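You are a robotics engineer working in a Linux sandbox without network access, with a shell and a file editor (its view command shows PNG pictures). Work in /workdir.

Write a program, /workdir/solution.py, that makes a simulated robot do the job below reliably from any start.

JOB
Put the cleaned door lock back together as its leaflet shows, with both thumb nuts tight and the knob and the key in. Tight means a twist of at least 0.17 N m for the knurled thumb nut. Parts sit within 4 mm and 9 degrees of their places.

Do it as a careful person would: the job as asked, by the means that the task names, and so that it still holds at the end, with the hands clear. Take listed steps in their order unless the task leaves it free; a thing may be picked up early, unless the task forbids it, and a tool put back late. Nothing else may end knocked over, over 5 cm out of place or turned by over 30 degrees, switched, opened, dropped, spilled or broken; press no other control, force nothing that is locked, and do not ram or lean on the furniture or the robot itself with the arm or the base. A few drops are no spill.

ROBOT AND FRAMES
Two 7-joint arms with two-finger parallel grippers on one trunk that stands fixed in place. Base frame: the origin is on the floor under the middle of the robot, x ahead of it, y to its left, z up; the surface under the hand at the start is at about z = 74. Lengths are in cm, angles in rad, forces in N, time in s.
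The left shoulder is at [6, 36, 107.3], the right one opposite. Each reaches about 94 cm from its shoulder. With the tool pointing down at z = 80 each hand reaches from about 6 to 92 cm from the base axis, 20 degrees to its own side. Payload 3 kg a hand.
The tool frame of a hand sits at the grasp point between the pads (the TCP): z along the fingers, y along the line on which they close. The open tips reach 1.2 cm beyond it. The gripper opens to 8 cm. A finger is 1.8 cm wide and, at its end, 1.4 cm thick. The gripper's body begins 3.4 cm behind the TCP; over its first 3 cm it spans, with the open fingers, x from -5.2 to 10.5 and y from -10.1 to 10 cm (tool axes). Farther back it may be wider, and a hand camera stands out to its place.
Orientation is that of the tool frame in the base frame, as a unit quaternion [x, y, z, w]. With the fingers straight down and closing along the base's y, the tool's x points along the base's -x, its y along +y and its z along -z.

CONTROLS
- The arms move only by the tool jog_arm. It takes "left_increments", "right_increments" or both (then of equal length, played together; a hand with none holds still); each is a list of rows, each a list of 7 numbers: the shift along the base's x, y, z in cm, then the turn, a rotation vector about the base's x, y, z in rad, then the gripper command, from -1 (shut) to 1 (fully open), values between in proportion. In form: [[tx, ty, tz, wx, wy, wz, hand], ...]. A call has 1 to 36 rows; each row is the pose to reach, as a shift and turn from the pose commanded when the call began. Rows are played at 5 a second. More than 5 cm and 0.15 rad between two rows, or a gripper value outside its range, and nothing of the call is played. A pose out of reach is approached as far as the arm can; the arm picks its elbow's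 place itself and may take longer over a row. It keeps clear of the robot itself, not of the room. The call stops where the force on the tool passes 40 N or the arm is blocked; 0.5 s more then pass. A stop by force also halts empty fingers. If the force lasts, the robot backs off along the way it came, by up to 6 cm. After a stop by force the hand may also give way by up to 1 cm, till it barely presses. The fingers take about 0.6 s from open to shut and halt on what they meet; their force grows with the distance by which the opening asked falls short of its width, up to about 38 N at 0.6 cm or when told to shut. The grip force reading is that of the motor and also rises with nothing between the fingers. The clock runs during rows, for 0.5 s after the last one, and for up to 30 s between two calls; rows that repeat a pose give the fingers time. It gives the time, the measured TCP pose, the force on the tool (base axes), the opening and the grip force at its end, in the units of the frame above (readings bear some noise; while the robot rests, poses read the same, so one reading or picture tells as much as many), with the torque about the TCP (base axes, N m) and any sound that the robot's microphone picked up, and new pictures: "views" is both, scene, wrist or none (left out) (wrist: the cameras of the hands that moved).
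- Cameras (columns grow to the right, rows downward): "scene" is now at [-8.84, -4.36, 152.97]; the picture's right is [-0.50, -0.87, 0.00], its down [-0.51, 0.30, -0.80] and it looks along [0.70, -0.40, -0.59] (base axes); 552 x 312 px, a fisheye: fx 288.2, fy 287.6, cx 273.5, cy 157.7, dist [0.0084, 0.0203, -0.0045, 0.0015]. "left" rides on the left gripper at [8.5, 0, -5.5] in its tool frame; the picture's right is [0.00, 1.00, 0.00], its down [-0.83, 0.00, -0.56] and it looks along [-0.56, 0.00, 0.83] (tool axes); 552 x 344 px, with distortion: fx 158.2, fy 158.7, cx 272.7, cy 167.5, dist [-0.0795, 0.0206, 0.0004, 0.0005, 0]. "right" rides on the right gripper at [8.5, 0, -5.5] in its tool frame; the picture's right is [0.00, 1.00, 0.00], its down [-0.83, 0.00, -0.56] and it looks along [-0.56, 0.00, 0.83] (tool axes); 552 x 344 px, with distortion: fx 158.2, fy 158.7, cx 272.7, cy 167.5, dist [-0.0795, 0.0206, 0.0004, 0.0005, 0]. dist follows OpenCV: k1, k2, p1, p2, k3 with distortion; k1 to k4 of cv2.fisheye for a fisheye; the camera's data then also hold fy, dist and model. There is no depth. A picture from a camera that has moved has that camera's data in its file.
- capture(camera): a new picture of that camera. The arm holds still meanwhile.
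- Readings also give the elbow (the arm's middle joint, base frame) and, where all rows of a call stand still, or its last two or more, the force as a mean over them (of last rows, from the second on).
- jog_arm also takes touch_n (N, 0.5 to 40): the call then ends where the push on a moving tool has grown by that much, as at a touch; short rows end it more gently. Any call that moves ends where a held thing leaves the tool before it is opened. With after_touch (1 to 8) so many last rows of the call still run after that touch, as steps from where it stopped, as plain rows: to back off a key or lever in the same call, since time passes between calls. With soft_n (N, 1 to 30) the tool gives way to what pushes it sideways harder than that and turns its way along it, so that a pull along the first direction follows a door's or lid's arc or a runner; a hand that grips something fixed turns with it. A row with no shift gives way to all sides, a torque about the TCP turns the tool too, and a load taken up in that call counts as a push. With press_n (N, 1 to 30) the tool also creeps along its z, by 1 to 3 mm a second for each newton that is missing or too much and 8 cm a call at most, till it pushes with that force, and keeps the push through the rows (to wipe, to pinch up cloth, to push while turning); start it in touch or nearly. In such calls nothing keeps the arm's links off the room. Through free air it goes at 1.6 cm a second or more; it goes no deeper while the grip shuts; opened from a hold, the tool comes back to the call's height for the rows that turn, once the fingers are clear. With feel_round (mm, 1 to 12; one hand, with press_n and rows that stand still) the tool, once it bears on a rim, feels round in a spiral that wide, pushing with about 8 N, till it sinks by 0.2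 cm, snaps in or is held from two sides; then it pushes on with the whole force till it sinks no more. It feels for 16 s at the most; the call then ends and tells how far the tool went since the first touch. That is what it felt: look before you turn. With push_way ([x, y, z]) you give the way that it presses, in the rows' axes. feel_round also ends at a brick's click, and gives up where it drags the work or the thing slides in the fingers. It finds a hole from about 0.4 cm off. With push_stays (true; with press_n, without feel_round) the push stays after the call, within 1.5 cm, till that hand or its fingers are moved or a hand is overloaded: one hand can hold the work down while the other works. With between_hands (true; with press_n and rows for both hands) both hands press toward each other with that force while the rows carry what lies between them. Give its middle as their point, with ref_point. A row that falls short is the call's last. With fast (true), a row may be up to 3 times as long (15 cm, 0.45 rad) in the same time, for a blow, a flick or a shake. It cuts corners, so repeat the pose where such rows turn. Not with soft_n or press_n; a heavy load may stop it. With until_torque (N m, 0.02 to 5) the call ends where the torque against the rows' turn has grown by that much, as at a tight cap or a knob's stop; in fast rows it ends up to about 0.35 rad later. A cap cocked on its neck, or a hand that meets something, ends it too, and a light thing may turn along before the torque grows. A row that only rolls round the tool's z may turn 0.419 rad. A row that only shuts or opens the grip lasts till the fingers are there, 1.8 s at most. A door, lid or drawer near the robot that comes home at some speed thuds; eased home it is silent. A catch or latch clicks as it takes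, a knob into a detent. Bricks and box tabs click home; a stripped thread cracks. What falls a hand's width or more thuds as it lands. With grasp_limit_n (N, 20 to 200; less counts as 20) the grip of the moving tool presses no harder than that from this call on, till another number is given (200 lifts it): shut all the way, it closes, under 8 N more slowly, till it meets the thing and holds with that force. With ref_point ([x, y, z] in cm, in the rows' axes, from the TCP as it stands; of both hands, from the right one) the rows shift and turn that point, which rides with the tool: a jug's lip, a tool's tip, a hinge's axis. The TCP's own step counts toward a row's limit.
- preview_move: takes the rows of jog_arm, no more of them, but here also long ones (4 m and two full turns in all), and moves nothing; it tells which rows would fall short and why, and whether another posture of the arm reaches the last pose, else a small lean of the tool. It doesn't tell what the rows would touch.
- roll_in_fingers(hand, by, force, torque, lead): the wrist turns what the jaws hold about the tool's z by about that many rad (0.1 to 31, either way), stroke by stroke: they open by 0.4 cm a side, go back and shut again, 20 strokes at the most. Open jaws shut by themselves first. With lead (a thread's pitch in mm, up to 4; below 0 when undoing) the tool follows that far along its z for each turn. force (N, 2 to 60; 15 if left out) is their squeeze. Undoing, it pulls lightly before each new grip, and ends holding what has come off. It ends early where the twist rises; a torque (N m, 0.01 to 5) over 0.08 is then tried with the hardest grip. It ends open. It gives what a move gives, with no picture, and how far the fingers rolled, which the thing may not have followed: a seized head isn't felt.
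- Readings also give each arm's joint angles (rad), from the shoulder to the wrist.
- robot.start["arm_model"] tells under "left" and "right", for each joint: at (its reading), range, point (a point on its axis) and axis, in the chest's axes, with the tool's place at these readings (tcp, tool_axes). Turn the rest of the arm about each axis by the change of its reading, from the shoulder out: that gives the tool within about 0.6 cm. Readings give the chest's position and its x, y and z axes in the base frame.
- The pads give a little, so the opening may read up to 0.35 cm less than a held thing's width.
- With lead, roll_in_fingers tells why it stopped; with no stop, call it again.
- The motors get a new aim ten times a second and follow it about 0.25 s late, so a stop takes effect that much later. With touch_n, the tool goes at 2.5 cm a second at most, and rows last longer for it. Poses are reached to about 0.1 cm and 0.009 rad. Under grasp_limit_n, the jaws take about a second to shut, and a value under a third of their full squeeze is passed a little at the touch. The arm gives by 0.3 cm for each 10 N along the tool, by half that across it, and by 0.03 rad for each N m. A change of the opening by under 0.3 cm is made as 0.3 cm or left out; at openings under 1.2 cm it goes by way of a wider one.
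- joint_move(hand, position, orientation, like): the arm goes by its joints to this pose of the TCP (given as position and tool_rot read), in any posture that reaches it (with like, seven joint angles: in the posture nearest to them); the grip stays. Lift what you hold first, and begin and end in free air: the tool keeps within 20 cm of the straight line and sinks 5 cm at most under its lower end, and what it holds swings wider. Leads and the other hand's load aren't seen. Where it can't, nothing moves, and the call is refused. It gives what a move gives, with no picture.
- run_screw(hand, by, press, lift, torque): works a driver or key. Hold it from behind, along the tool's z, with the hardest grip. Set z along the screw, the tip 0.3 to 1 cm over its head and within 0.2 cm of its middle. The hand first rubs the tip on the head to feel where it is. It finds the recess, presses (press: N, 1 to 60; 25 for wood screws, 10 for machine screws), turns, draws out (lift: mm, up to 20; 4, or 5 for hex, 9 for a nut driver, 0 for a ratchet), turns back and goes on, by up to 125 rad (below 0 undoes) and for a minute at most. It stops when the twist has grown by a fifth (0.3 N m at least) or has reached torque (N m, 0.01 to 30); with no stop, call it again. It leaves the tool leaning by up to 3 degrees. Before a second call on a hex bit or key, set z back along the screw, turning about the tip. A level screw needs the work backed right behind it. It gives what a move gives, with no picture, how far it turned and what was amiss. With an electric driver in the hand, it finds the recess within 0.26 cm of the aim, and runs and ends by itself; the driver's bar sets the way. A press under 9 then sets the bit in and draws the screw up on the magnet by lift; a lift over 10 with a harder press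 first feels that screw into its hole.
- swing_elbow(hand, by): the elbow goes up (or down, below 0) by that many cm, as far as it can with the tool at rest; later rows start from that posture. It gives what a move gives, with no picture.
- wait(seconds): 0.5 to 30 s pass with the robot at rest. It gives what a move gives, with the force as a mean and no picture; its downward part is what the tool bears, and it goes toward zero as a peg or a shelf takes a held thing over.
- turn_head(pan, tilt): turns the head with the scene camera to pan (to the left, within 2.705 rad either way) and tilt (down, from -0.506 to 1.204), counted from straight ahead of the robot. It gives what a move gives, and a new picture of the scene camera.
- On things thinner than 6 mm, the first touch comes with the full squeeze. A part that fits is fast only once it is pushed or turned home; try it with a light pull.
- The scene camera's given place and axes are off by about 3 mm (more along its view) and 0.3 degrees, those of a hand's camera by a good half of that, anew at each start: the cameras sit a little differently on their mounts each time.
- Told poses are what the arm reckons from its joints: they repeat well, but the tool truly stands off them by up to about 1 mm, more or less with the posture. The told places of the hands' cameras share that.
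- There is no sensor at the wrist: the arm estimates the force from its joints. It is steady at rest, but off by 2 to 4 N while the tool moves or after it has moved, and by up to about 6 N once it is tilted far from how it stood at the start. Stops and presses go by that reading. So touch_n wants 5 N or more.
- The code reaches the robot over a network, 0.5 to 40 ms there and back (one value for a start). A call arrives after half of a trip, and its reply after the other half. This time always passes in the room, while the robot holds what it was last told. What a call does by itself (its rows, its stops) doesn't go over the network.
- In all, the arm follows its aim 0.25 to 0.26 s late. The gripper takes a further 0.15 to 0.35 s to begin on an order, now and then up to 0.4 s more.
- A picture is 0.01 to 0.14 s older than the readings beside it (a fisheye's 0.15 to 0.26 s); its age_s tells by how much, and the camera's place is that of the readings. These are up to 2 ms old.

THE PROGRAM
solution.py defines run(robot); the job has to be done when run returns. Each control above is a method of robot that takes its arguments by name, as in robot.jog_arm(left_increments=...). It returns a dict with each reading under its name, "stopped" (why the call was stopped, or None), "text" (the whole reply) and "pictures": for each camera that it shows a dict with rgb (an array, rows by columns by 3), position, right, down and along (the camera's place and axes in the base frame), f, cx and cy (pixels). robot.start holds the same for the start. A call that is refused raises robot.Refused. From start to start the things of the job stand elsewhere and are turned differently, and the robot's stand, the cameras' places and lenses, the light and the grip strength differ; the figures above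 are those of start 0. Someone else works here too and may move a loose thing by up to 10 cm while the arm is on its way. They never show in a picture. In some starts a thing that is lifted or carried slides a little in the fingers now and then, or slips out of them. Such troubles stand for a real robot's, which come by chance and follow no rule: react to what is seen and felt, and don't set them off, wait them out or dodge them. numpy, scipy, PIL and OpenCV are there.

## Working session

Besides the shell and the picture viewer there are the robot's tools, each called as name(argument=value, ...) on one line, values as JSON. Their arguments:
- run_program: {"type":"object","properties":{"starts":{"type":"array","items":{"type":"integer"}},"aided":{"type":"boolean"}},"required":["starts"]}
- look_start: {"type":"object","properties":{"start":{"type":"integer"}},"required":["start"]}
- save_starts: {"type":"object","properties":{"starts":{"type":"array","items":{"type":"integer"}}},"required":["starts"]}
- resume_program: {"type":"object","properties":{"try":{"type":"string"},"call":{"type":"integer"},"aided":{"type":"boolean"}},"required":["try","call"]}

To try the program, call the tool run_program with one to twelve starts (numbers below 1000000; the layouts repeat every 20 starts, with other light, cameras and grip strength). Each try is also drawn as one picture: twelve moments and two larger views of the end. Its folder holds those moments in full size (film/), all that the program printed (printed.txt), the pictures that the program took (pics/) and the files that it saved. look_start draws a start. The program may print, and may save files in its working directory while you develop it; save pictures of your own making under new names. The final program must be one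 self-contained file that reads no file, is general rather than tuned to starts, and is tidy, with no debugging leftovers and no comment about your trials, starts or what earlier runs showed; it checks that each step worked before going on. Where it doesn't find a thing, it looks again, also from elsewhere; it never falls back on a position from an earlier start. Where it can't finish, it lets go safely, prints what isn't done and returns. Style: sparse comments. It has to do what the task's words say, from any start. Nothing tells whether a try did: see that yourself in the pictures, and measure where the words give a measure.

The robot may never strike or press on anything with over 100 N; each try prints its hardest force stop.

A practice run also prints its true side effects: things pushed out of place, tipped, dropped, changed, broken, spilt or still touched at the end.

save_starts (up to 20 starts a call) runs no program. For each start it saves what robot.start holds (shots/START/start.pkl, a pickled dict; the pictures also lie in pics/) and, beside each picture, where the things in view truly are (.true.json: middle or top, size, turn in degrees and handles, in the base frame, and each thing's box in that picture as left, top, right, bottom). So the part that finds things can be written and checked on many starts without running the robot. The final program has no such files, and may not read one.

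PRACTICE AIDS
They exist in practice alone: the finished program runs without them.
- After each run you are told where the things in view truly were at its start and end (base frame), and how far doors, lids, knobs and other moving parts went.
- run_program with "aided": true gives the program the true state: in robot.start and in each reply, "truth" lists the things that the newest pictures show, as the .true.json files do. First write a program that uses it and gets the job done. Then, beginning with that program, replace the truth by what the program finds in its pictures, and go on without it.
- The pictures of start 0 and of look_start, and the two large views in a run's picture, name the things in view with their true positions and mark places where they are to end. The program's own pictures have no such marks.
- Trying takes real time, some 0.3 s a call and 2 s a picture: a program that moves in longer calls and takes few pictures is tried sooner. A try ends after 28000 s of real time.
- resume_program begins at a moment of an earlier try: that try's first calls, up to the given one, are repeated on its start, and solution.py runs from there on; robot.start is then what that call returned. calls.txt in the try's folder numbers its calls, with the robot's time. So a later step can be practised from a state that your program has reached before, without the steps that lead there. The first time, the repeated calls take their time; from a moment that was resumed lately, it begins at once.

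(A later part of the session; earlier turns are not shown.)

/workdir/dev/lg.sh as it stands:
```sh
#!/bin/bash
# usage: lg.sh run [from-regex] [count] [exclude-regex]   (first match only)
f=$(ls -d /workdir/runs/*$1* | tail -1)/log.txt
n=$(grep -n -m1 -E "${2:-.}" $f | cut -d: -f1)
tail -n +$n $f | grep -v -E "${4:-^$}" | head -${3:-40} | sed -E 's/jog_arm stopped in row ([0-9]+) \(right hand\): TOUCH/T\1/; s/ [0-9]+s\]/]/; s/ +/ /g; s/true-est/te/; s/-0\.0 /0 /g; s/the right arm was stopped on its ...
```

run_program(starts=[97,98,83,96,102,108,100,105,109], aided=true)

```text
start 97: the program ran to its end; ended at 1558 s after 803 calls; force stops 0; side effects: none; picture: runs/026_start97/film.png
truly, at the start (base frame, cm): brass latch bolt middle [36.3, 12.4, 75.7], turned -149.0 degrees; coil spring middle [59.3, -14.1, 75.5], turned 71.0 degrees; blued dead bolt middle [34.2, -1.0, 75.7], turned 12.0 degrees; brass lever middle [42.0, -21.5, 76.1], turned -90.0 degrees; copper lever middle [36.0, -21.5, 76.1], turned -90.0 degrees; black lock cover middle [54.5, 11.5, 76.6], turned -90.0 degrees; brass door knob middle [57.0, -24.7, 78.1], turned 116.0 degrees; old door key middle [51.2, -29.1, 78.3], turned -90.0 degrees; knurled thumb nut middle [35.4, -14.3, 75.5], turned -18.0 degrees; knurled thumb nut middle [27.3, 4.4, 75.2], turned 88.0 degrees; folded grey t-shirt middle [55.6, -46.3, 77.1], turned -89.0 degrees; folded grey t-shirt middle [55.4, -47.1, 75.0], turned -91.0 degrees; door lock leaflet middle [78.5, -9.3, 87.3], turned -85.0 degrees; teal t-shirt middle [59.3, 36.3, 77.9], its own corners (two of the hem, then the upper outer ends) [[62.0, 32.1, 74.5], [58.3, 36.1, 74.5], [62.1, 47.7, 74.5], [62.9, 39.3, 74.5]],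 the middle of its top edge [61.4, 39.5, 80.2], 16% lying open; black lock case middle [48.0, -6.5, 76.4], turned -90.0 degrees; scrap tray middle [34.9, -43.3, 75.1], turned -90.0 degrees
truly, at the end (base frame, cm): brass latch bolt middle [50.6, -4.3, 76.1], turned -87.0 degrees; coil spring middle [51.3, -12.1, 75.9], turned -86.0 degrees; blued dead bolt middle [46.6, -3.3, 76.1], turned -85.0 degrees; brass lever middle [46.8, -5.7, 75.9], turned -87.0 degrees; black lock cover middle [48.5, -6.9, 77.7], turned -86.0 degrees; brass door knob middle [51.0, -8.9, 78.9], turned -86.0 degrees; old door key middle [55.8, -13.5, 76.7], turned -77.0 degrees; knurled thumb nut middle [48.8, -1.8, 78.5], turned -54.0 degrees; knurled thumb nut middle [46.5, -12.4, 78.5], turned 17.0 degrees; scrap tray middle [34.9, -43.3, 75.1], turned -90.0 degrees; folded grey t-shirt middle [55.6, -46.3, 77.1], turned -89.0 degrees; folded grey t-shirt middle [55.4, -47.1, 75.0], turned -91.0 degrees
the right arm was stopped on its way: DROPPED
the right arm was stopped on its way: DROPPED
the right arm was stopped on its way: DROPPED
there is no room to take the key
there is no room to take the key
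there is no room to take the key
there is no room to take the key
GIVE UP key
The lock is together.

start 98: the program ran to its end; ended at 1285 s after 716 calls; force stops 0; side effects: none; picture: runs/026_start98/film.png
truly, at the start (base frame, cm): brass latch bolt middle [32.4, 12.9, 75.7], turned 8.0 degrees; brass follower middle [59.5, -24.9, 75.7], turned -179.0 degrees; blued dead bolt middle [34.2, 21.0, 75.4], turned -168.0 degrees; brass lever middle [42.0, -21.5, 76.1], turned -90.0 degrees; copper lever middle [36.0, -21.5, 76.1], turned -90.0 degrees; black lock cover middle [54.5, 11.5, 76.6], turned -90.0 degrees; brass door knob middle [58.7, -19.5, 78.1], turned -1.0 degrees; old door key middle [51.2, -29.1, 78.3], turned -90.0 degrees; knurled thumb nut middle [37.8, -31.3, 75.5], turned 70.0 degrees; knurled thumb nut middle [30.0, -16.9, 75.5], turned 82.0 degrees; teal t-shirt middle [59.3, 36.3, 77.9], its own corners (two of the hem, then the upper outer ends) [[62.0, 32.1, 74.5], [58.3, 36.1, 74.5], [62.1, 47.7, 74.5], [62.9, 39.3, 74.5]], the middle of its top edge [61.4, 39.5, 80.2], 16% lying open; folded grey t-shirt middle [55.6, -46.3, 77.1], turned -89.0 degrees; door lock leaflet middle [77.9, -1.5, 87.3], turned -83.0 degrees; white wash basket middle [58.5, 37.5, 77.7], turned -90.0 degrees; folded grey t-shirt middle [55.4, -47.1, 75.0], turned -91.0 degrees; black lock case middle [48.0, -6.5, 76.4], turned -90.0 degrees
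truly, at the end (base frame, cm): blued dead bolt middle [46.6, -2.9, 76.1], turned -89.0 degrees; black lock cover middle [48.3, -6.5, 77.7], turned -89.0 degrees; brass door knob middle [50.7, -8.7, 78.9], turned -84.0 degrees; old door key middle [47.9, -23.3, 75.2], turned -175.0 degrees; knurled thumb nut middle [48.8, -1.5, 78.5], turned -13.0 degrees; knurled thumb nut middle [45.9, -12.0, 78.5], turned 179.0 degrees; scrap tray middle [34.9, -43.3, 75.1], turned -90.0 degrees; folded grey t-shirt middle [55.6, -46.3, 77.1], turned -89.0 degrees; folded grey t-shirt middle [55.4, -47.1, 75.0], turned -91.0 degrees
the right arm was stopped on its way: DROPPED
the second nut isn't where it was
the right arm was stopped on its way: DROPPED
there is no room to take the key
the fingers didn't get down to the key
the fingers didn't get down to the key
the fingers didn't get down to the key
the fingers didn't get down to the key
the fingers didn't get down to the key
the fingers didn't get down to the key
GIVE UP key
the right arm was stopped on its way: DROPPED
The lock is together.

start 83: the program ran to its end; ended at 1653 s after 869 calls; force stops 1, the hardest at 64 N; side effects: none; picture: runs/026_start83/film.png
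truly, at the start (base frame, cm): brass latch bolt middle [38.4, 11.5, 75.7], turned 65.0 degrees; brass follower middle [42.9, -30.1, 75.7], turned -10.0 degrees; coil spring middle [54.7, -23.1, 75.5], turned 170.0 degrees; blued dead bolt middle [26.2, 5.2, 75.7], turned 135.0 degrees; brass lever middle [37.0, -21.5, 76.1], turned -90.0 degrees; copper lever middle [31.0, -21.5, 76.1], turned -90.0 degrees; black lock cover middle [49.5, 11.5, 76.6], turned -90.0 degrees; brass door knob middle [55.3, -10.2, 78.1], turned 53.0 degrees; old door key middle [46.3, -29.1, 78.3], turned -90.0 degrees; knurled thumb nut middle [25.4, -3.4, 75.5], turned 28.0 degrees; knurled thumb nut middle [37.4, -28.2, 75.5], turned -116.0 degrees; black lock case middle [43.0, -6.5, 76.4], turned -90.0 degrees; pale plywood board middle [40.0, -6.5, 75.9], turned -90.0 degrees; folded grey t-shirt middle [50.6, -46.3, 77.1], turned -89.0 degrees; door lock leaflet middle [74.1, -1.2, 87.3], turned -97.0 degrees; folded grey t-shirt middle [50.4, -47.1, 75.0], turned -91.0 degrees
truly, at the end (base frame, cm): brass latch bolt middle [45.6, -4.3, 76.1], turned -89.0 degrees; brass follower middle [45.8, -9.0, 76.1], turned -80.0 degrees; coil spring middle [45.8, -12.2, 75.9], turned -89.0 degrees; blued dead bolt middle [41.6, -3.2, 76.1], turned -89.0 degrees; brass lever middle [41.7, -5.6, 75.9], turned -88.0 degrees; copper lever middle [41.7, -5.7, 76.3], turned -89.0 degrees; black lock cover middle [43.3, -6.9, 77.7], turned -89.0 degrees; brass door knob middle [45.8, -9.0, 78.9], turned -81.0 degrees; old door key middle [41.6, -5.1, 77.6], turned 90.0 degrees; knurled thumb nut middle [41.0, -12.3, 78.5], turned 92.0 degrees; knurled thumb nut middle [43.9, -1.9, 78.5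], turned -58.0 degrees; folded grey t-shirt middle [50.6, -46.3, 77.1], turned -89.0 degrees; folded grey t-shirt middle [50.4, -47.1, 75.0], turned -91.0 degrees; scrap tray middle [29.9, -43.3, 75.1], turned -90.0 degrees
the right arm was stopped on its way: DROPPED
the right arm was stopped on its way: DROPPED
the right arm was stopped on its way: DROPPED
the key has slid in the fingers
GIVE UP key
The lock is together.

start 96: the program ran to its end; ended at 1520 s after 801 calls; force stops 0; side effects: none; picture: runs/026_start96/film.png
truly, at the start (base frame, cm): brass latch bolt middle [39.9, 12.5, 75.7], turned 95.0 degrees; brass follower middle [27.7, 6.1, 75.2], turned -97.0 degrees; coil spring middle [62.3, -5.7, 74.6], turned -90.0 degrees; blued dead bolt middle [31.8, -2.5, 75.7], turned 11.0 degrees; brass lever middle [42.0, -21.5, 76.1], turned -90.0 degrees; copper lever middle [36.0, -21.5, 76.1], turned -90.0 degrees; black lock cover middle [54.5, 11.5, 76.6], turned -90.0 degrees; brass door knob middle [58.7, -24.6, 78.1], turned 82.0 degrees; old door key middle [51.2, -29.1, 78.3], turned -90.0 degrees; knurled thumb nut middle [29.4, -26.5, 75.5], turned 72.0 degrees; knurled thumb nut middle [27.5, -11.0, 74.9], turned -48.0 degrees; black lock case middle [48.0, -6.5, 76.4], turned -90.0 degrees; pale plywood board middle [45.0, -6.5, 75.9], turned -90.0 degrees; folded grey t-shirt middle [55.6, -46.3, 77.1], turned -89.0 degrees; folded grey t-shirt middle [55.4, -47.1, 75.0], turned -91.0 degrees; door lock leaflet middle [76.8, -0.7, 87.3], turned -85.0 degrees
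truly, at the end (base frame, cm): brass latch bolt middle [50.0, -3.9, 76.1], turned -89.0 degrees; brass follower middle [50.1, -8.7, 76.1], turned 80.0 degrees; blued dead bolt middle [46.0, -3.0, 76.1], turned -88.0 degrees; brass lever middle [46.1, -5.3, 75.9], turned -88.0 degrees; copper lever middle [46.0, -5.3, 76.3], turned -86.0 degrees; black lock cover middle [47.7, -6.6, 77.7], turned -89.0 degrees; brass door knob middle [50.1, -8.7, 78.9], turned -11.0 degrees; old door key middle [41.3, -9.9, 75.2], turned -179.0 degrees; knurled thumb nut middle [48.3, -1.5, 78.5], turned -178.0 degrees; knurled thumb nut middle [45.4, -12.0, 78.5], turned 17.0 degrees; scrap tray middle [34.9, -43.3, 75.1], turned -90.0 degrees; folded grey t-shirt middle [55.6, -46.3, 77.1], turned -89.0 degrees; folded grey t-shirt middle [55.4, -47.1, 75.0], turned -91.0 degrees
the right arm was stopped on its way: DROPPED
the right arm was stopped on its way: DROPPED
there is no room to take the key
there is no room to take the key
there is no room to take the key
there is no room to take the key
there is no room to take the key
there is no room to take the key
there is no room to take the key
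GIVE UP key
the right arm was stopped on its way: DROPPED
The lock is together.

start 102: the program ran to its end; ended at 1346 s after 788 calls; force stops 0; side effects: none; picture: runs/026_start102/film.png
truly, at the start (base frame, cm): brass latch bolt middle [34.8, -3.1, 75.7], turned -23.0 degrees; brass follower middle [30.1, -17.9, 75.7], turned 36.0 degrees; coil spring middle [31.3, -29.5, 75.5], turned -176.0 degrees; blued dead bolt middle [42.6, 14.8, 75.7], turned 177.0 degrees; brass lever middle [42.0, -21.5, 76.1], turned -90.0 degrees; copper lever middle [36.0, -21.5, 76.1], turned -90.0 degrees; black lock cover middle [54.5, 11.5, 76.6], turned -90.0 degrees; brass door knob middle [56.8, -2.7, 78.1], turned 180.0 degrees; old door key middle [51.3, -29.1, 78.3], turned -90.0 degrees; knurled thumb nut middle [44.7, 4.2, 75.5], turned -83.0 degrees; knurled thumb nut middle [58.9, -28.0, 75.5], turned -150.0 degrees; scrap tray middle [34.9, -43.3, 75.1], turned -90.0 degrees; folded grey t-shirt middle [55.6, -46.3, 77.1], turned -89.0 degrees; black lock case middle [48.0, -6.5, 76.4], turned -90.0 degrees; pale plywood board middle [45.0, -6.5, 75.9], turned -90.0 degrees; folded grey t-shirt middle [55.4, -47.1, 75.0], turned -91.0 degrees
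truly, at the end (base frame, cm): brass latch bolt middle [50.6, -3.8, 76.1], turned -89.0 degrees; brass follower middle [50.7, -8.5, 76.1], turned 93.0 degrees; coil spring middle [50.8, -11.7, 75.9], turned 88.0 degrees; blued dead bolt middle [46.6, -2.8, 76.1], turned -89.0 degrees; brass lever middle [46.7, -5.1, 75.9], turned -91.0 degrees; copper lever middle [46.7, -5.1, 76.3], turned -89.0 degrees; black lock cover middle [48.3, -6.3, 77.7], turned -89.0 degrees; brass door knob middle [50.7, -8.4, 78.9], turned 2.0 degrees; old door key middle [40.2, -6.2, 76.3], turned -109.0 degrees; knurled thumb nut middle [46.0, -11.8, 78.5], turned -141.0 degrees; knurled thumb nut middle [48.9, -1.4, 78.5], turned -120.0 degrees; scrap tray middle [34.9, -43.3, 75.1], turned -90.0 degrees; folded grey t-shirt middle [55.6, -46.3, 77.1], turned -89.0 degrees; folded grey t-shirt middle [55.4, -47.1, 75.0], turned -91.0 degrees
the right arm was stopped on its way: DROPPED
the dead bolt doesn't go in
the right arm was stopped on its way: DROPPED
the right arm was stopped on its way: DROPPED
there is no room to take the key
there is no room to take the key
there is no room to take the key
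there is no room to take the key
there is no room to take the key
GIVE UP key
The lock is together.

start 108: the program ran to its end; ended at 1413 s after 745 calls; force stops 0; side effects: none; picture: runs/026_start108/film.png
truly, at the start (base frame, cm): brass latch bolt middle [43.1, 14.2, 75.7], turned -110.0 degrees; brass follower middle [34.3, -31.8, 75.7], turned 70.0 degrees; coil spring middle [38.1, -2.9, 75.5], turned 138.0 degrees; blued dead bolt middle [33.0, 18.3, 75.7], turned 53.0 degrees; brass lever middle [42.0, -21.5, 76.1], turned -90.0 degrees; copper lever middle [36.0, -21.5, 76.1], turned -90.0 degrees; black lock cover middle [54.5, 11.5, 76.6], turned -90.0 degrees; brass door knob middle [64.6, -8.9, 75.5], turned -88.0 degrees; old door key middle [51.2, -29.1, 78.3], turned -90.0 degrees; knurled thumb nut middle [29.3, -9.8, 75.5], turned -131.0 degrees; knurled thumb nut middle [58.0, -4.6, 75.5], turned 71.0 degrees; black lock case middle [48.0, -6.5, 76.4], turned -90.0 degrees; teal t-shirt middle [59.3, 36.3, 77.9], its own corners (two of the hem, then the upper outer ends) [[62.0, 32.1, 74.5], [58.3, 36.1, 74.5], [62.1, 47.7, 74.5], [62.9, 39.3, 74.5]], the middle of its top edge [61.4, 39.5, 80.2], 16% lying open; scrap tray middle [34.9, -43.3, 75.1], turned -90.0 degrees; pale plywood board middle [45.0, -6.5, 75.9], turned -90.0 degrees; folded grey t-shirt middle [55.6, -46.3, 77.1], turned -89.0 degrees
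truly, at the end (base frame, cm): brass latch bolt middle [50.5, -3.8, 76.1], turned -90.0 degrees; brass follower middle [50.5, -8.4, 76.1], turned -89.0 degrees; coil spring middle [50.5, -11.8, 75.9], turned 91.0 degrees; blued dead bolt middle [46.4, -2.6, 76.1], turned -90.0 degrees; brass lever middle [46.5, -5.0, 75.9], turned -90.0 degrees; copper lever middle [46.5, -5.0, 76.3], turned -90.0 degrees; black lock cover middle [48.1, -6.2, 77.7], turned -89.0 degrees; brass door knob middle [50.6, -8.4, 78.9], turned 0.0 degrees; old door key middle [52.2, -22.7, 78.2], turned -110.0 degrees; knurled thumb nut middle [48.8, -1.3, 78.5], turned 177.0 degrees; knurled thumb nut middle [45.7, -11.7, 78.5], turned -137.0 degrees; scrap tray middle [34.9, -43.3, 75.1], turned -90.0 degrees; folded grey t-shirt middle [55.6, -46.3, 77.1], turned -89.0 degrees; folded grey t-shirt middle [55.4, -47.1, 75.0], turned -91.0 degrees
the right arm was stopped on its way: DROPPED
the right arm was stopped on its way: DROPPED
the right arm was stopped on its way: DROPPED
there is no room to take the key
there is no room to take the key
GIVE UP key
The lock is together.

start 100: the program ran to its end; ended at 1272 s after 708 calls; force stops 0; side effects: none; picture: runs/026_start100/film.png
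truly, at the start (base frame, cm): brass latch bolt middle [43.1, 19.2, 75.7], turned 78.0 degrees; brass follower middle [31.1, -26.5, 75.7], turned 13.0 degrees; coil spring middle [35.5, -16.0, 75.5], turned -153.0 degrees; blued dead bolt middle [31.6, 11.7, 75.7], turned -140.0 degrees; brass lever middle [42.0, -21.5, 76.1], turned -90.0 degrees; copper lever middle [36.0, -21.5, 76.1], turned -90.0 degrees; black lock cover middle [54.5, 11.5, 76.6], turned -90.0 degrees; brass door knob middle [57.6, -25.6, 78.1], turned -141.0 degrees; old door key middle [51.2, -29.1, 78.3], turned -90.0 degrees; knurled thumb nut middle [39.7, -7.3, 75.5], turned -69.0 degrees; knurled thumb nut middle [36.3, -31.7, 75.5], turned -105.0 degrees; folded grey t-shirt middle [55.6, -46.3, 77.1], turned -89.0 degrees; black lock case middle [48.0, -6.5, 76.4], turned -90.0 degrees; pale plywood board middle [45.0, -6.5, 75.9], turned -90.0 degrees; folded grey t-shirt middle [55.4, -47.1, 75.0], turned -91.0 degrees; scrap tray middle [34.9, -43.3, 75.1], turned -90.0 degrees
truly, at the end (base frame, cm): brass latch bolt middle [51.0, -3.7, 76.1], turned -88.0 degrees; brass follower middle [51.3, -8.5, 76.1], turned -92.0 degrees; coil spring middle [51.4, -11.7, 75.9], turned -90.0 degrees; blued dead bolt middle [47.0, -2.8, 76.1], turned -87.0 degrees; brass lever middle [47.1, -5.1, 75.9], turned -88.0 degrees; copper lever middle [47.1, -5.1, 76.3], turned -88.0 degrees; black lock cover middle [48.8, -6.3, 77.7], turned -88.0 degrees; brass door knob middle [51.3, -8.4, 78.9], turned 88.0 degrees; old door key middle [44.9, -5.1, 78.7], turned -89.0 degrees; knurled thumb nut middle [46.5, -11.8, 78.5], turned -121.0 degrees; knurled thumb nut middle [49.3, -1.3,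 78.5], turned -110.0 degrees; scrap tray middle [34.9, -43.3, 75.1], turned -90.0 degrees; folded grey t-shirt middle [55.6, -46.3, 77.1], turned -89.0 degrees; folded grey t-shirt middle [55.4, -47.1, 75.0], turned -91.0 degrees
the right arm was stopped on its way: DROPPED
the right arm was stopped on its way: DROPPED
the fingers didn't get down to the key
the fingers didn't get down to the key
the fingers didn't get down to the key
the fingers didn't get down to the key
GIVE UP key
the right arm was stopped on its way: DROPPED
The lock is together.

start 105: the program ran to its end; ended at 1811 s after 947 calls; force stops 0; side effects: none; picture: runs/026_start105/film.png
truly, at the start (base frame, cm): brass latch bolt middle [39.6, 18.1, 75.7], turned 92.0 degrees; brass follower middle [35.1, -34.7, 74.8], turned -161.0 degrees; coil spring middle [40.2, -3.8, 75.5], turned -175.0 degrees; blued dead bolt middle [32.7, 4.0, 75.7], turned 131.0 degrees; brass lever middle [42.0, -21.5, 76.1], turned -90.0 degrees; copper lever middle [36.0, -21.5, 76.1], turned -90.0 degrees; black lock cover middle [54.5, 11.5, 76.6], turned -90.0 degrees; brass door knob middle [58.7, -15.2, 78.1], turned -177.0 degrees; old door key middle [51.3, -29.1, 78.3], turned -90.0 degrees; knurled thumb nut middle [58.0, -27.3, 75.5], turned 103.0 degrees; knurled thumb nut middle [55.6, -31.7, 75.5], turned -148.0 degrees; door lock leaflet middle [73.9, -6.3, 87.3], turned -91.0 degrees; folded grey t-shirt middle [55.6, -46.3, 77.1], turned -89.0 degrees; folded grey t-shirt middle [55.4, -47.1, 75.0], turned -91.0 degrees; teal t-shirt middle [59.3, 36.3, 77.9], its own corners (two of the hem, then the upper outer ends) [[62.0, 32.1, 74.5], [58.3, 36.1, 74.5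], [62.1, 47.8, 74.5], [62.9, 39.3, 74.5]], the middle of its top edge [61.4, 39.5, 80.2], 16% lying open; black lock case middle [48.0, -6.5, 76.4], turned -90.0 degrees
truly, at the end (base frame, cm): brass latch bolt middle [50.5, -4.1, 76.1], turned -89.0 degrees; coil spring middle [47.4, -12.4, 75.9], turned 33.0 degrees; blued dead bolt middle [46.4, -3.0, 76.1], turned -88.0 degrees; brass lever middle [46.5, -5.4, 75.9], turned -89.0 degrees; black lock cover middle [48.1, -6.6, 77.7], turned -89.0 degrees; brass door knob middle [50.6, -8.8, 78.9], turned 96.0 degrees; old door key middle [44.3, -5.1, 78.7], turned -89.0 degrees; knurled thumb nut middle [45.8, -12.1, 78.5], turned 134.0 degrees; knurled thumb nut middle [48.7, -1.6, 78.5], turned -113.0 degrees; scrap tray middle [34.9, -43.3, 75.1], turned -90.0 degrees; folded grey t-shirt middle [55.6, -46.3, 77.1], turned -89.0 degrees; folded grey t-shirt middle [55.4, -47.1, 75.0], turned -91.0 degrees
the right arm was stopped on its way: DROPPED
the right arm was stopped on its way: DROPPED
there is no room to take the spring
the spring isn't where it was
there is no room to take the spring
there is no room to take the spring
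the grip on the spring failed
GIVE UP spring
the right arm was stopped on its way: DROPPED
the fingers didn't get down to the key
the fingers didn't get down to the key
The lock is together.

start 109: the program ran to its end; ended at 2744 s after 1462 calls; force stops 0; side effects: none; picture: runs/026_start109/film.png
truly, at the start (base frame, cm): brass latch bolt middle [43.5, 10.9, 75.7], turned -90.0 degrees; brass follower middle [35.5, 17.6, 75.7], turned 163.0 degrees; coil spring middle [31.4, -30.5, 75.5], turned -37.0 degrees; blued dead bolt middle [30.1, 6.4, 75.7], turned -121.0 degrees; brass lever middle [42.0, -21.5, 76.1], turned -90.0 degrees; copper lever middle [36.0, -21.5, 76.1], turned -90.0 degrees; black lock cover middle [54.5, 11.5, 76.6], turned -90.0 degrees; brass door knob middle [57.3, -24.6, 78.1], turned 51.0 degrees; old door key middle [51.3, -29.1, 78.3], turned -90.0 degrees; knurled thumb nut middle [39.4, -8.9, 75.5], turned -12.0 degrees; knurled thumb nut middle [38.2, -13.6, 75.5], turned -66.0 degrees; door lock leaflet middle [79.4, -4.4, 87.3], turned -88.0 degrees; folded grey t-shirt middle [55.6, -46.3, 77.1], turned -89.0 degrees; folded grey t-shirt middle [55.4, -47.1, 75.0], turned -91.0 degrees; black lock case middle [48.0, -6.5, 76.4], turned -90.0 degrees; scrap tray middle [34.9, -43.3, 75.1], turned -90.0 degrees
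truly, at the end (base frame, cm): brass latch bolt middle [50.5, -4.5, 76.1], turned -89.0 degrees; blued dead bolt middle [46.5, -3.2, 76.1], turned -88.0 degrees; brass lever middle [46.5, -5.6, 75.9], turned -88.0 degrees; black lock cover middle [48.1, -6.8, 77.7], turned -89.0 degrees; brass door knob middle [46.2, -7.6, 80.4], turned -115.0 degrees; old door key middle [44.3, -5.2, 78.7], turned -123.0 degrees; knurled thumb nut middle [45.9, -12.3, 78.5], turned 97.0 degrees; knurled thumb nut middle [48.8, -1.9, 78.5], turned -119.0 degrees; black lock case middle [48.2, -6.9, 76.4], turned -89.0 degrees; pale plywood board middle [45.0, -6.5, 75.9], turned -90.0 degrees; door lock leaflet middle [79.4, -4.4, 87.3], turned -88.0 degrees; teal t-shirt middle [59.3, 36.3, 77.9], its own corners (two of the hem, then the upper outer ends) [[62.0, 32.1, 74.5], [58.3, 36.1, 74.5], [62.1, 47.8, 74.5], [62.9, 39.3, 74.5]], the middle of its top edge [61.4, 39.5, 80.2], 16% lying open; white wash basket middle [58.5, 37.5, 77.7], turned -90.0 degrees
the right arm was stopped on its way: DROPPED
the right arm was stopped on its way: stopped in row 24 (right hand): the held thing left the tool
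the right arm was stopped on its way: stopped in row 7 (right hand): the held thing left the tool
the right arm was stopped on its way: stopped in row 17 (right hand): the held thing left the tool
the right arm was stopped on its way: DROPPED
the right arm was stopped on its way: DROPPED
the right arm was stopped on its way: DROPPED
the knob is not to be found
the knob is not to be found
the knob is not to be found
^^^^^^^^^^^^^
  File "solution.py", line 2084, in _f
    return _follow(s,poses,**o)
  File "solution.py", line 760, in follow
    reply = self.read(self.order("jog_arm", **{f"{self.side}_increments": rows}, **options))
                      ~~~~~~~~~~^^^^^^^^^^^^^^^^^^^^^^^^^^^^^^^^^^^^^^^^^^^^^^^^^^^^^^^^^^^
  File "solution.py", line 724, in order
    return getattr(self.robot, control)(**arguments)
           ~~~~~~~~~~~~~~~~~~~~~~~~~~~~^^^^^^^^^^^^^
  File "solution.py", line 1978, in call
    assert time.time()-_T0<_CAP,'time cap'
           ^^^^^^^^^^^^^^^^^^^^
AssertionError: time cap
```

```bash
cd /workdir; cp -r src src_026; for s in 97 98 96 102; do echo "== $s"; W=175 bash dev/lg.sh 026_start$s 'DROP key' 22 'others|check_case|recover|swing_to|TROUBLE' | sed '/GIVE UP/q'; done
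```

```text
== 97
[526] DROP key 0.5 [7.85 0.71 5.67] yaw 3.1 tilt 0.4
[528] -> WAY: DROPPED
[539] inspect v157 key 0.28 [12.9 -1.21 0.3 ] yaw -132.0 tilt 87.7 te [ 2.38 -2.39 -0.12] yaw 48 tilt 90 
[546] inspect v157 key 0.34 [7.41 2.66 1.77] yaw -115.3 tilt 96.6 te [ 2.64 -1.96 -1.06] yaw 48 tilt 90 
[546] inspect v157 key ASTRAY 0.78 [10.25 1.06 0.15] yaw -131.1 tilt 88.8 te [-0.07 -0.17 0.1 ] yaw 48 tilt 90 (10s)
[552] inspect v163 key 0.82 [10.28 1.14 0.39] yaw -131.6 tilt 90.5 te [-0.09 -0.23 -0.04] yaw 48 tilt 90 
[552] next_move right key cost 10.8 open 3.4 lean 1 -> [-4.33 -0.34 2.73] yaw -170.2 tilt 90.5 
[559] grip key v166 0.47 w 2.37/2.4 F 32.1 hold [0 0 .05] 
[561] check_hold v167 0.19/0.26 [.01 0 0](0 0 0) 
[565] step down 0.05 F [.20 -.20 4.50] 
[574] inspect v168 key 0.49 [-4.67 -0.31 2.91] yaw -166.9 tilt 91.5 te [-0.38 -0.23 -0.11] yaw 23 tilt 90 
[580] inspect v168 key 0.56 [-4.61 -0.32 2.73] yaw -167.2 tilt 90.5 te [-0.41 -0.22 0.01] yaw 23 tilt 90 
[580] inspect v168 key ASTRAY 0.80 [-5.58 -0.62 2.79] yaw -156.7 tilt 90.6 te [-0.04 -0.11 -0.03] yaw 23 tilt 90 (11s)
[580] next_move right key cost 7.8 open 3.4 lean 32 -> lock 
[586] grip key v174 0.41 w 2.40/2.4 F 31.8 hold [-.03 0 .03] 
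[588] check_hold v175 0.47/0.54 [.01 -.02 -.01](0 0 0) 
[593] check_hold v176 0.41/0.48 [.01 .01 .02](1 0 -1) 
[595] check_hold v177 0.36/0.48 [.02 .02 .03](0 0 -1) 
[600] step touch 1.84 F [3.10 -6.30 3.90] 
[601] ! jog_arm the right tool went since the first touch: [-0.49, 0.06, -0.41]
[601] feel_in True [-.07 -.48 -.41](0 0 -1) F [3.90 -9.00 15.30] 
[602] step touch 1.35 F [3.30 -6.20 4.10] 
== 98
[527] DROP key 0.15 [17.03 2.89 5.64] yaw 2.9 tilt 0.3
[529] -> WAY: DROPPED
[540] inspect v152 key 0.38 [18.61 3.91 5.21] yaw 1.9 tilt 139.4 te [-1.89 -2.14 -2.33] yaw -86 tilt 90 
[547] inspect v152 key 0.34 [19.3 -0.4 0.34] yaw -98.9 tilt 79.0 te [ 0.3 -0.67 -0.69] yaw -86 tilt 90 
[547] inspect v152 key ASTRAY 0.32 [19.42 0.23 0.71] yaw 105.2 tilt 87.5 te [ 0.21 0.13 -0.56] yaw -86 tilt 90 (9s)
[565] survey key:0.54@13,1 kno:0.94@13,11 (14s)
[571] inspect v167 key 0.59 [10.52 3.78 0.6 ] yaw -141.3 tilt 93.4 te [ 3.68 -1.55 -0.1 ] yaw -86 tilt 90 
[571] -> there is no room to take the key
[577] inspect v170 key 0.74 [13.63 4.97 0.12] yaw 4.3 tilt 88.6 te [ 2.44 -2. 0.09] yaw -86 tilt 90 
[577] next_move right key cost 10.3 open 3.4 lean 1 -> [13.97 5.53 3.23] yaw -4.5 tilt 88.6 
[584] ! T9
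[584] -> the fingers didn't get down to the key
[593] inspect v174 key 0.72 [13.37 4.99 0.31] yaw 7.7 tilt 90.5 te [ 2.61 -2.04 0.01] yaw -86 tilt 90 
[593] next_move right key cost 12.5 open 3.4 lean 1 -> [13.3 4.36 3.27] yaw 48.3 tilt 90.5 
[599] ! T9
[599] -> the fingers didn't get down to the key
[608] inspect v178 key 0.73 [13.3 5. 0.37] yaw 8.3 tilt 90.8 te [ 2.63 -2.05 -0.02] yaw -86 tilt 90 
[608] next_move left key cost 11.9 open 2.9 lean 4 -> [13.92 5.5 3.3 ] yaw -6.3 tilt 90.8 
[626] calibrate left origin [47.97 -6.38 74.9 ] yaw -89.9 tilt 0.0 mount [-.02 -.26 -.06](-1 0 0) off 0.05 sup 0.50 
[631] ! jog_arm stopped in row 10 (left hand): TOUCH
[631] -> the fingers didn't get down to the key
[643] inspect v188 key 0.72 [13.28 5.03 0.3 ] yaw 10.8 tilt 90.3 te [ 2.7 -2. 0.02] yaw -85 tilt 90 
== 96
[540] DROP key 0.8 [ 2.17 -2.13 5.55] yaw 0.8 tilt 0.2
[542] -> WAY: DROPPED
[553] inspect v160 key 0.35 [ 2.19 -2.27 6.96] yaw 7.2 tilt 179.9 te [-0.05 0.14 2.18] yaw 3 tilt 0 
[560] inspect v160 key 0.29 [ 2.19 -2.28 6.79] yaw -8.5 tilt 179.8 te [ 1.15 -4.35 -3.15] yaw -89 tilt 90 
[560] inspect v160 key ASTRAY 0.31 [ 2.19 -2.27 0.97] yaw -174.8 tilt 0.0 te [ 1.15 -4.36 -4.13] yaw -89 tilt 90 (12s)
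[580] survey key:0.33@-11,17 kno:0.87@18,11 (13s)
[592] inspect v175 key 0.29 [-11.48 16.7 0.59] yaw 97.1 tilt 20.5 te [ 15.87 -22.75 -3.53] yaw -89 tilt 90 
[598] inspect v175 key 0.19 [-12.21 14.5 -0.04] yaw 9.8 tilt 27.6 te [ 16.61 -22.3 -2.73] yaw -89 tilt 90 
[598] inspect v175 key ASTRAY 0.24 [-16.2 13.65 -0.05] yaw -173.2 tilt 28.6 te [ 20.52 -21.58 -2.69] yaw -89 tilt 90 (9s)
[618] survey key:0.26@23,3 kno:0.95@18,11 (12s)
[624] inspect v190 key 0.19 [2.13 0.41 6.36] yaw 144.2 tilt 161.3 te [ 1.62 -8.05 -2.9 ] yaw -89 tilt 90 
[630] inspect v190 key 0.14 [-1.45 -3.81 1.25] yaw -0.7 tilt 28.8 te [ 3.3 -3.51 -3.98] yaw -89 tilt 90 
[630] inspect v190 key ASTRAY 0.40 [ 4.01 -4.15 6.76] yaw -162.6 tilt 160.6 te [-1.34 -1.57 -3.32] yaw -89 tilt 90 (8s)
[648] survey key:0.37@11,19 kno:0.92@18,11 (13s)
[660] inspect v205 key 0.40 [10.52 20.88 -0.19] yaw -175.4 tilt 25.0 te [ -7.23 -26.07 -2.65] yaw -89 tilt 90 
[669] inspect v205 key 0.16 [10.55 20.81 -0.26] yaw 177.5 tilt 22.4 te [ -7.41 -26.16 -2.64] yaw -89 tilt 90 
[669] inspect v205 key ASTRAY 0.16 [10.57 20.79 -0.28] yaw 177.7 tilt 22.2 te [ -7.41 -26.15 -2.63] yaw -89 tilt 90 (9s)
[688] survey key:0.38@3,-7 kno:0.88@18,11 (18s)
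[694] inspect v220 key 0.85 [ 0.02 -6.74 0.11] yaw -88.7 tilt 88.0 te [-0.07 0.04 0.01] yaw -89 tilt 90 
[694] -> there is no room to take the key
[700] inspect v223 key 0.84 [ 0. -6.75 0.27] yaw -88.8 tilt 89.6 te [-0.06 0.05 -0.06] yaw -89 tilt 90 
[700] -> there is no room to take the key
== 102
[624] DROP key 0.3 [13.2 2.27 8.18] yaw 1.8 tilt 0.2
[626] -> WAY: DROPPED
[637] inspect v164 key 0.33 [7.75 2.79 3.62] yaw -65.6 tilt 112.4 te [-4.14 1.43 0.43] yaw 66 tilt 90 
[644] inspect v164 key 0.34 [14.25 0.96 1.27] yaw -90.0 tilt 82.8 te [-4.39 1.53 1.07] yaw 66 tilt 90 
[644] inspect v164 key ASTRAY 0.58 [9.57 2.49 3.18] yaw 78.4 tilt 102.6 te [ 0.17 -0.11 0.32] yaw 66 tilt 90 (12s)
[651] inspect v170 key 0.45 [9.56 2.54 3.04] yaw 73.2 tilt 99.6 te [0.3 0.03 0.29] yaw 66 tilt 90 
[657] inspect v170 key 0.40 [9.54 2.43 3.33] yaw 81.6 tilt 105.1 te [ 0.15 -0.07 0.31] yaw 66 tilt 90 
[657] inspect v170 key ASTRAY 0.62 [-0.03 1.63 2.2 ] yaw 123.3 tilt 84.9 te [3.92 0.27 0.25] yaw 66 tilt 90 (12s)
[663] inspect v176 key 0.38 [-0. 1.6 2.21] yaw 123.5 tilt 84.9 te [3.9 0.27 0.25] yaw 66 tilt 90 
[669] inspect v176 key 0.48 [-0.06 1.71 2.05] yaw 122.6 tilt 83.7 te [3.93 0.23 0.33] yaw 66 tilt 90 
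[669] inspect v176 key ASTRAY 0.61 [-0.05 1.66 2.14] yaw 123.0 tilt 84.5 te [3.93 0.26 0.29] yaw 66 tilt 90 (10s)
[669] next_move right key cost 9.1 open 4.2 lean 5 -> [-4.38 -0.63 2.65] yaw 28.2 tilt 84.5 
[676] grip key v182 0.43 w 2.38/2.4 F 26.1 hold [0 0 .09] 
[678] check_hold v183 0.21/0.31 [.05 -.05 0](1 0 1) 
[682] step down -0.00 F [-.30 .30 1.20] 
[691] inspect v184 key 0.70 [-2.18 -0.58 0.6 ] yaw -175.1 tilt 92.6 te [-0.57 -4.2 -0.09] yaw -23 tilt 90 
[691] next_move right key cost 10.2 open 3.4 lean 1 -> [-1.02 -0.34 2.96] yaw -169.1 tilt 92.6 
[697] grip key v187 0.48 w 2.38/2.4 F 26.0 hold [0 0 .01] 
[699] check_hold v188 0.27/0.27 [-.01 .01 0](0 0 0) 
[703] step down 0.02 F [-.40 .20 1.40] 
[713] inspect v189 key 0.56 [ 4.21 -1.94 3.49] yaw 140.3 tilt 103.6 te [-2.21 -3.5 -1.23] yaw -19 tilt 70 
[713] -> there is no room to take the key
```

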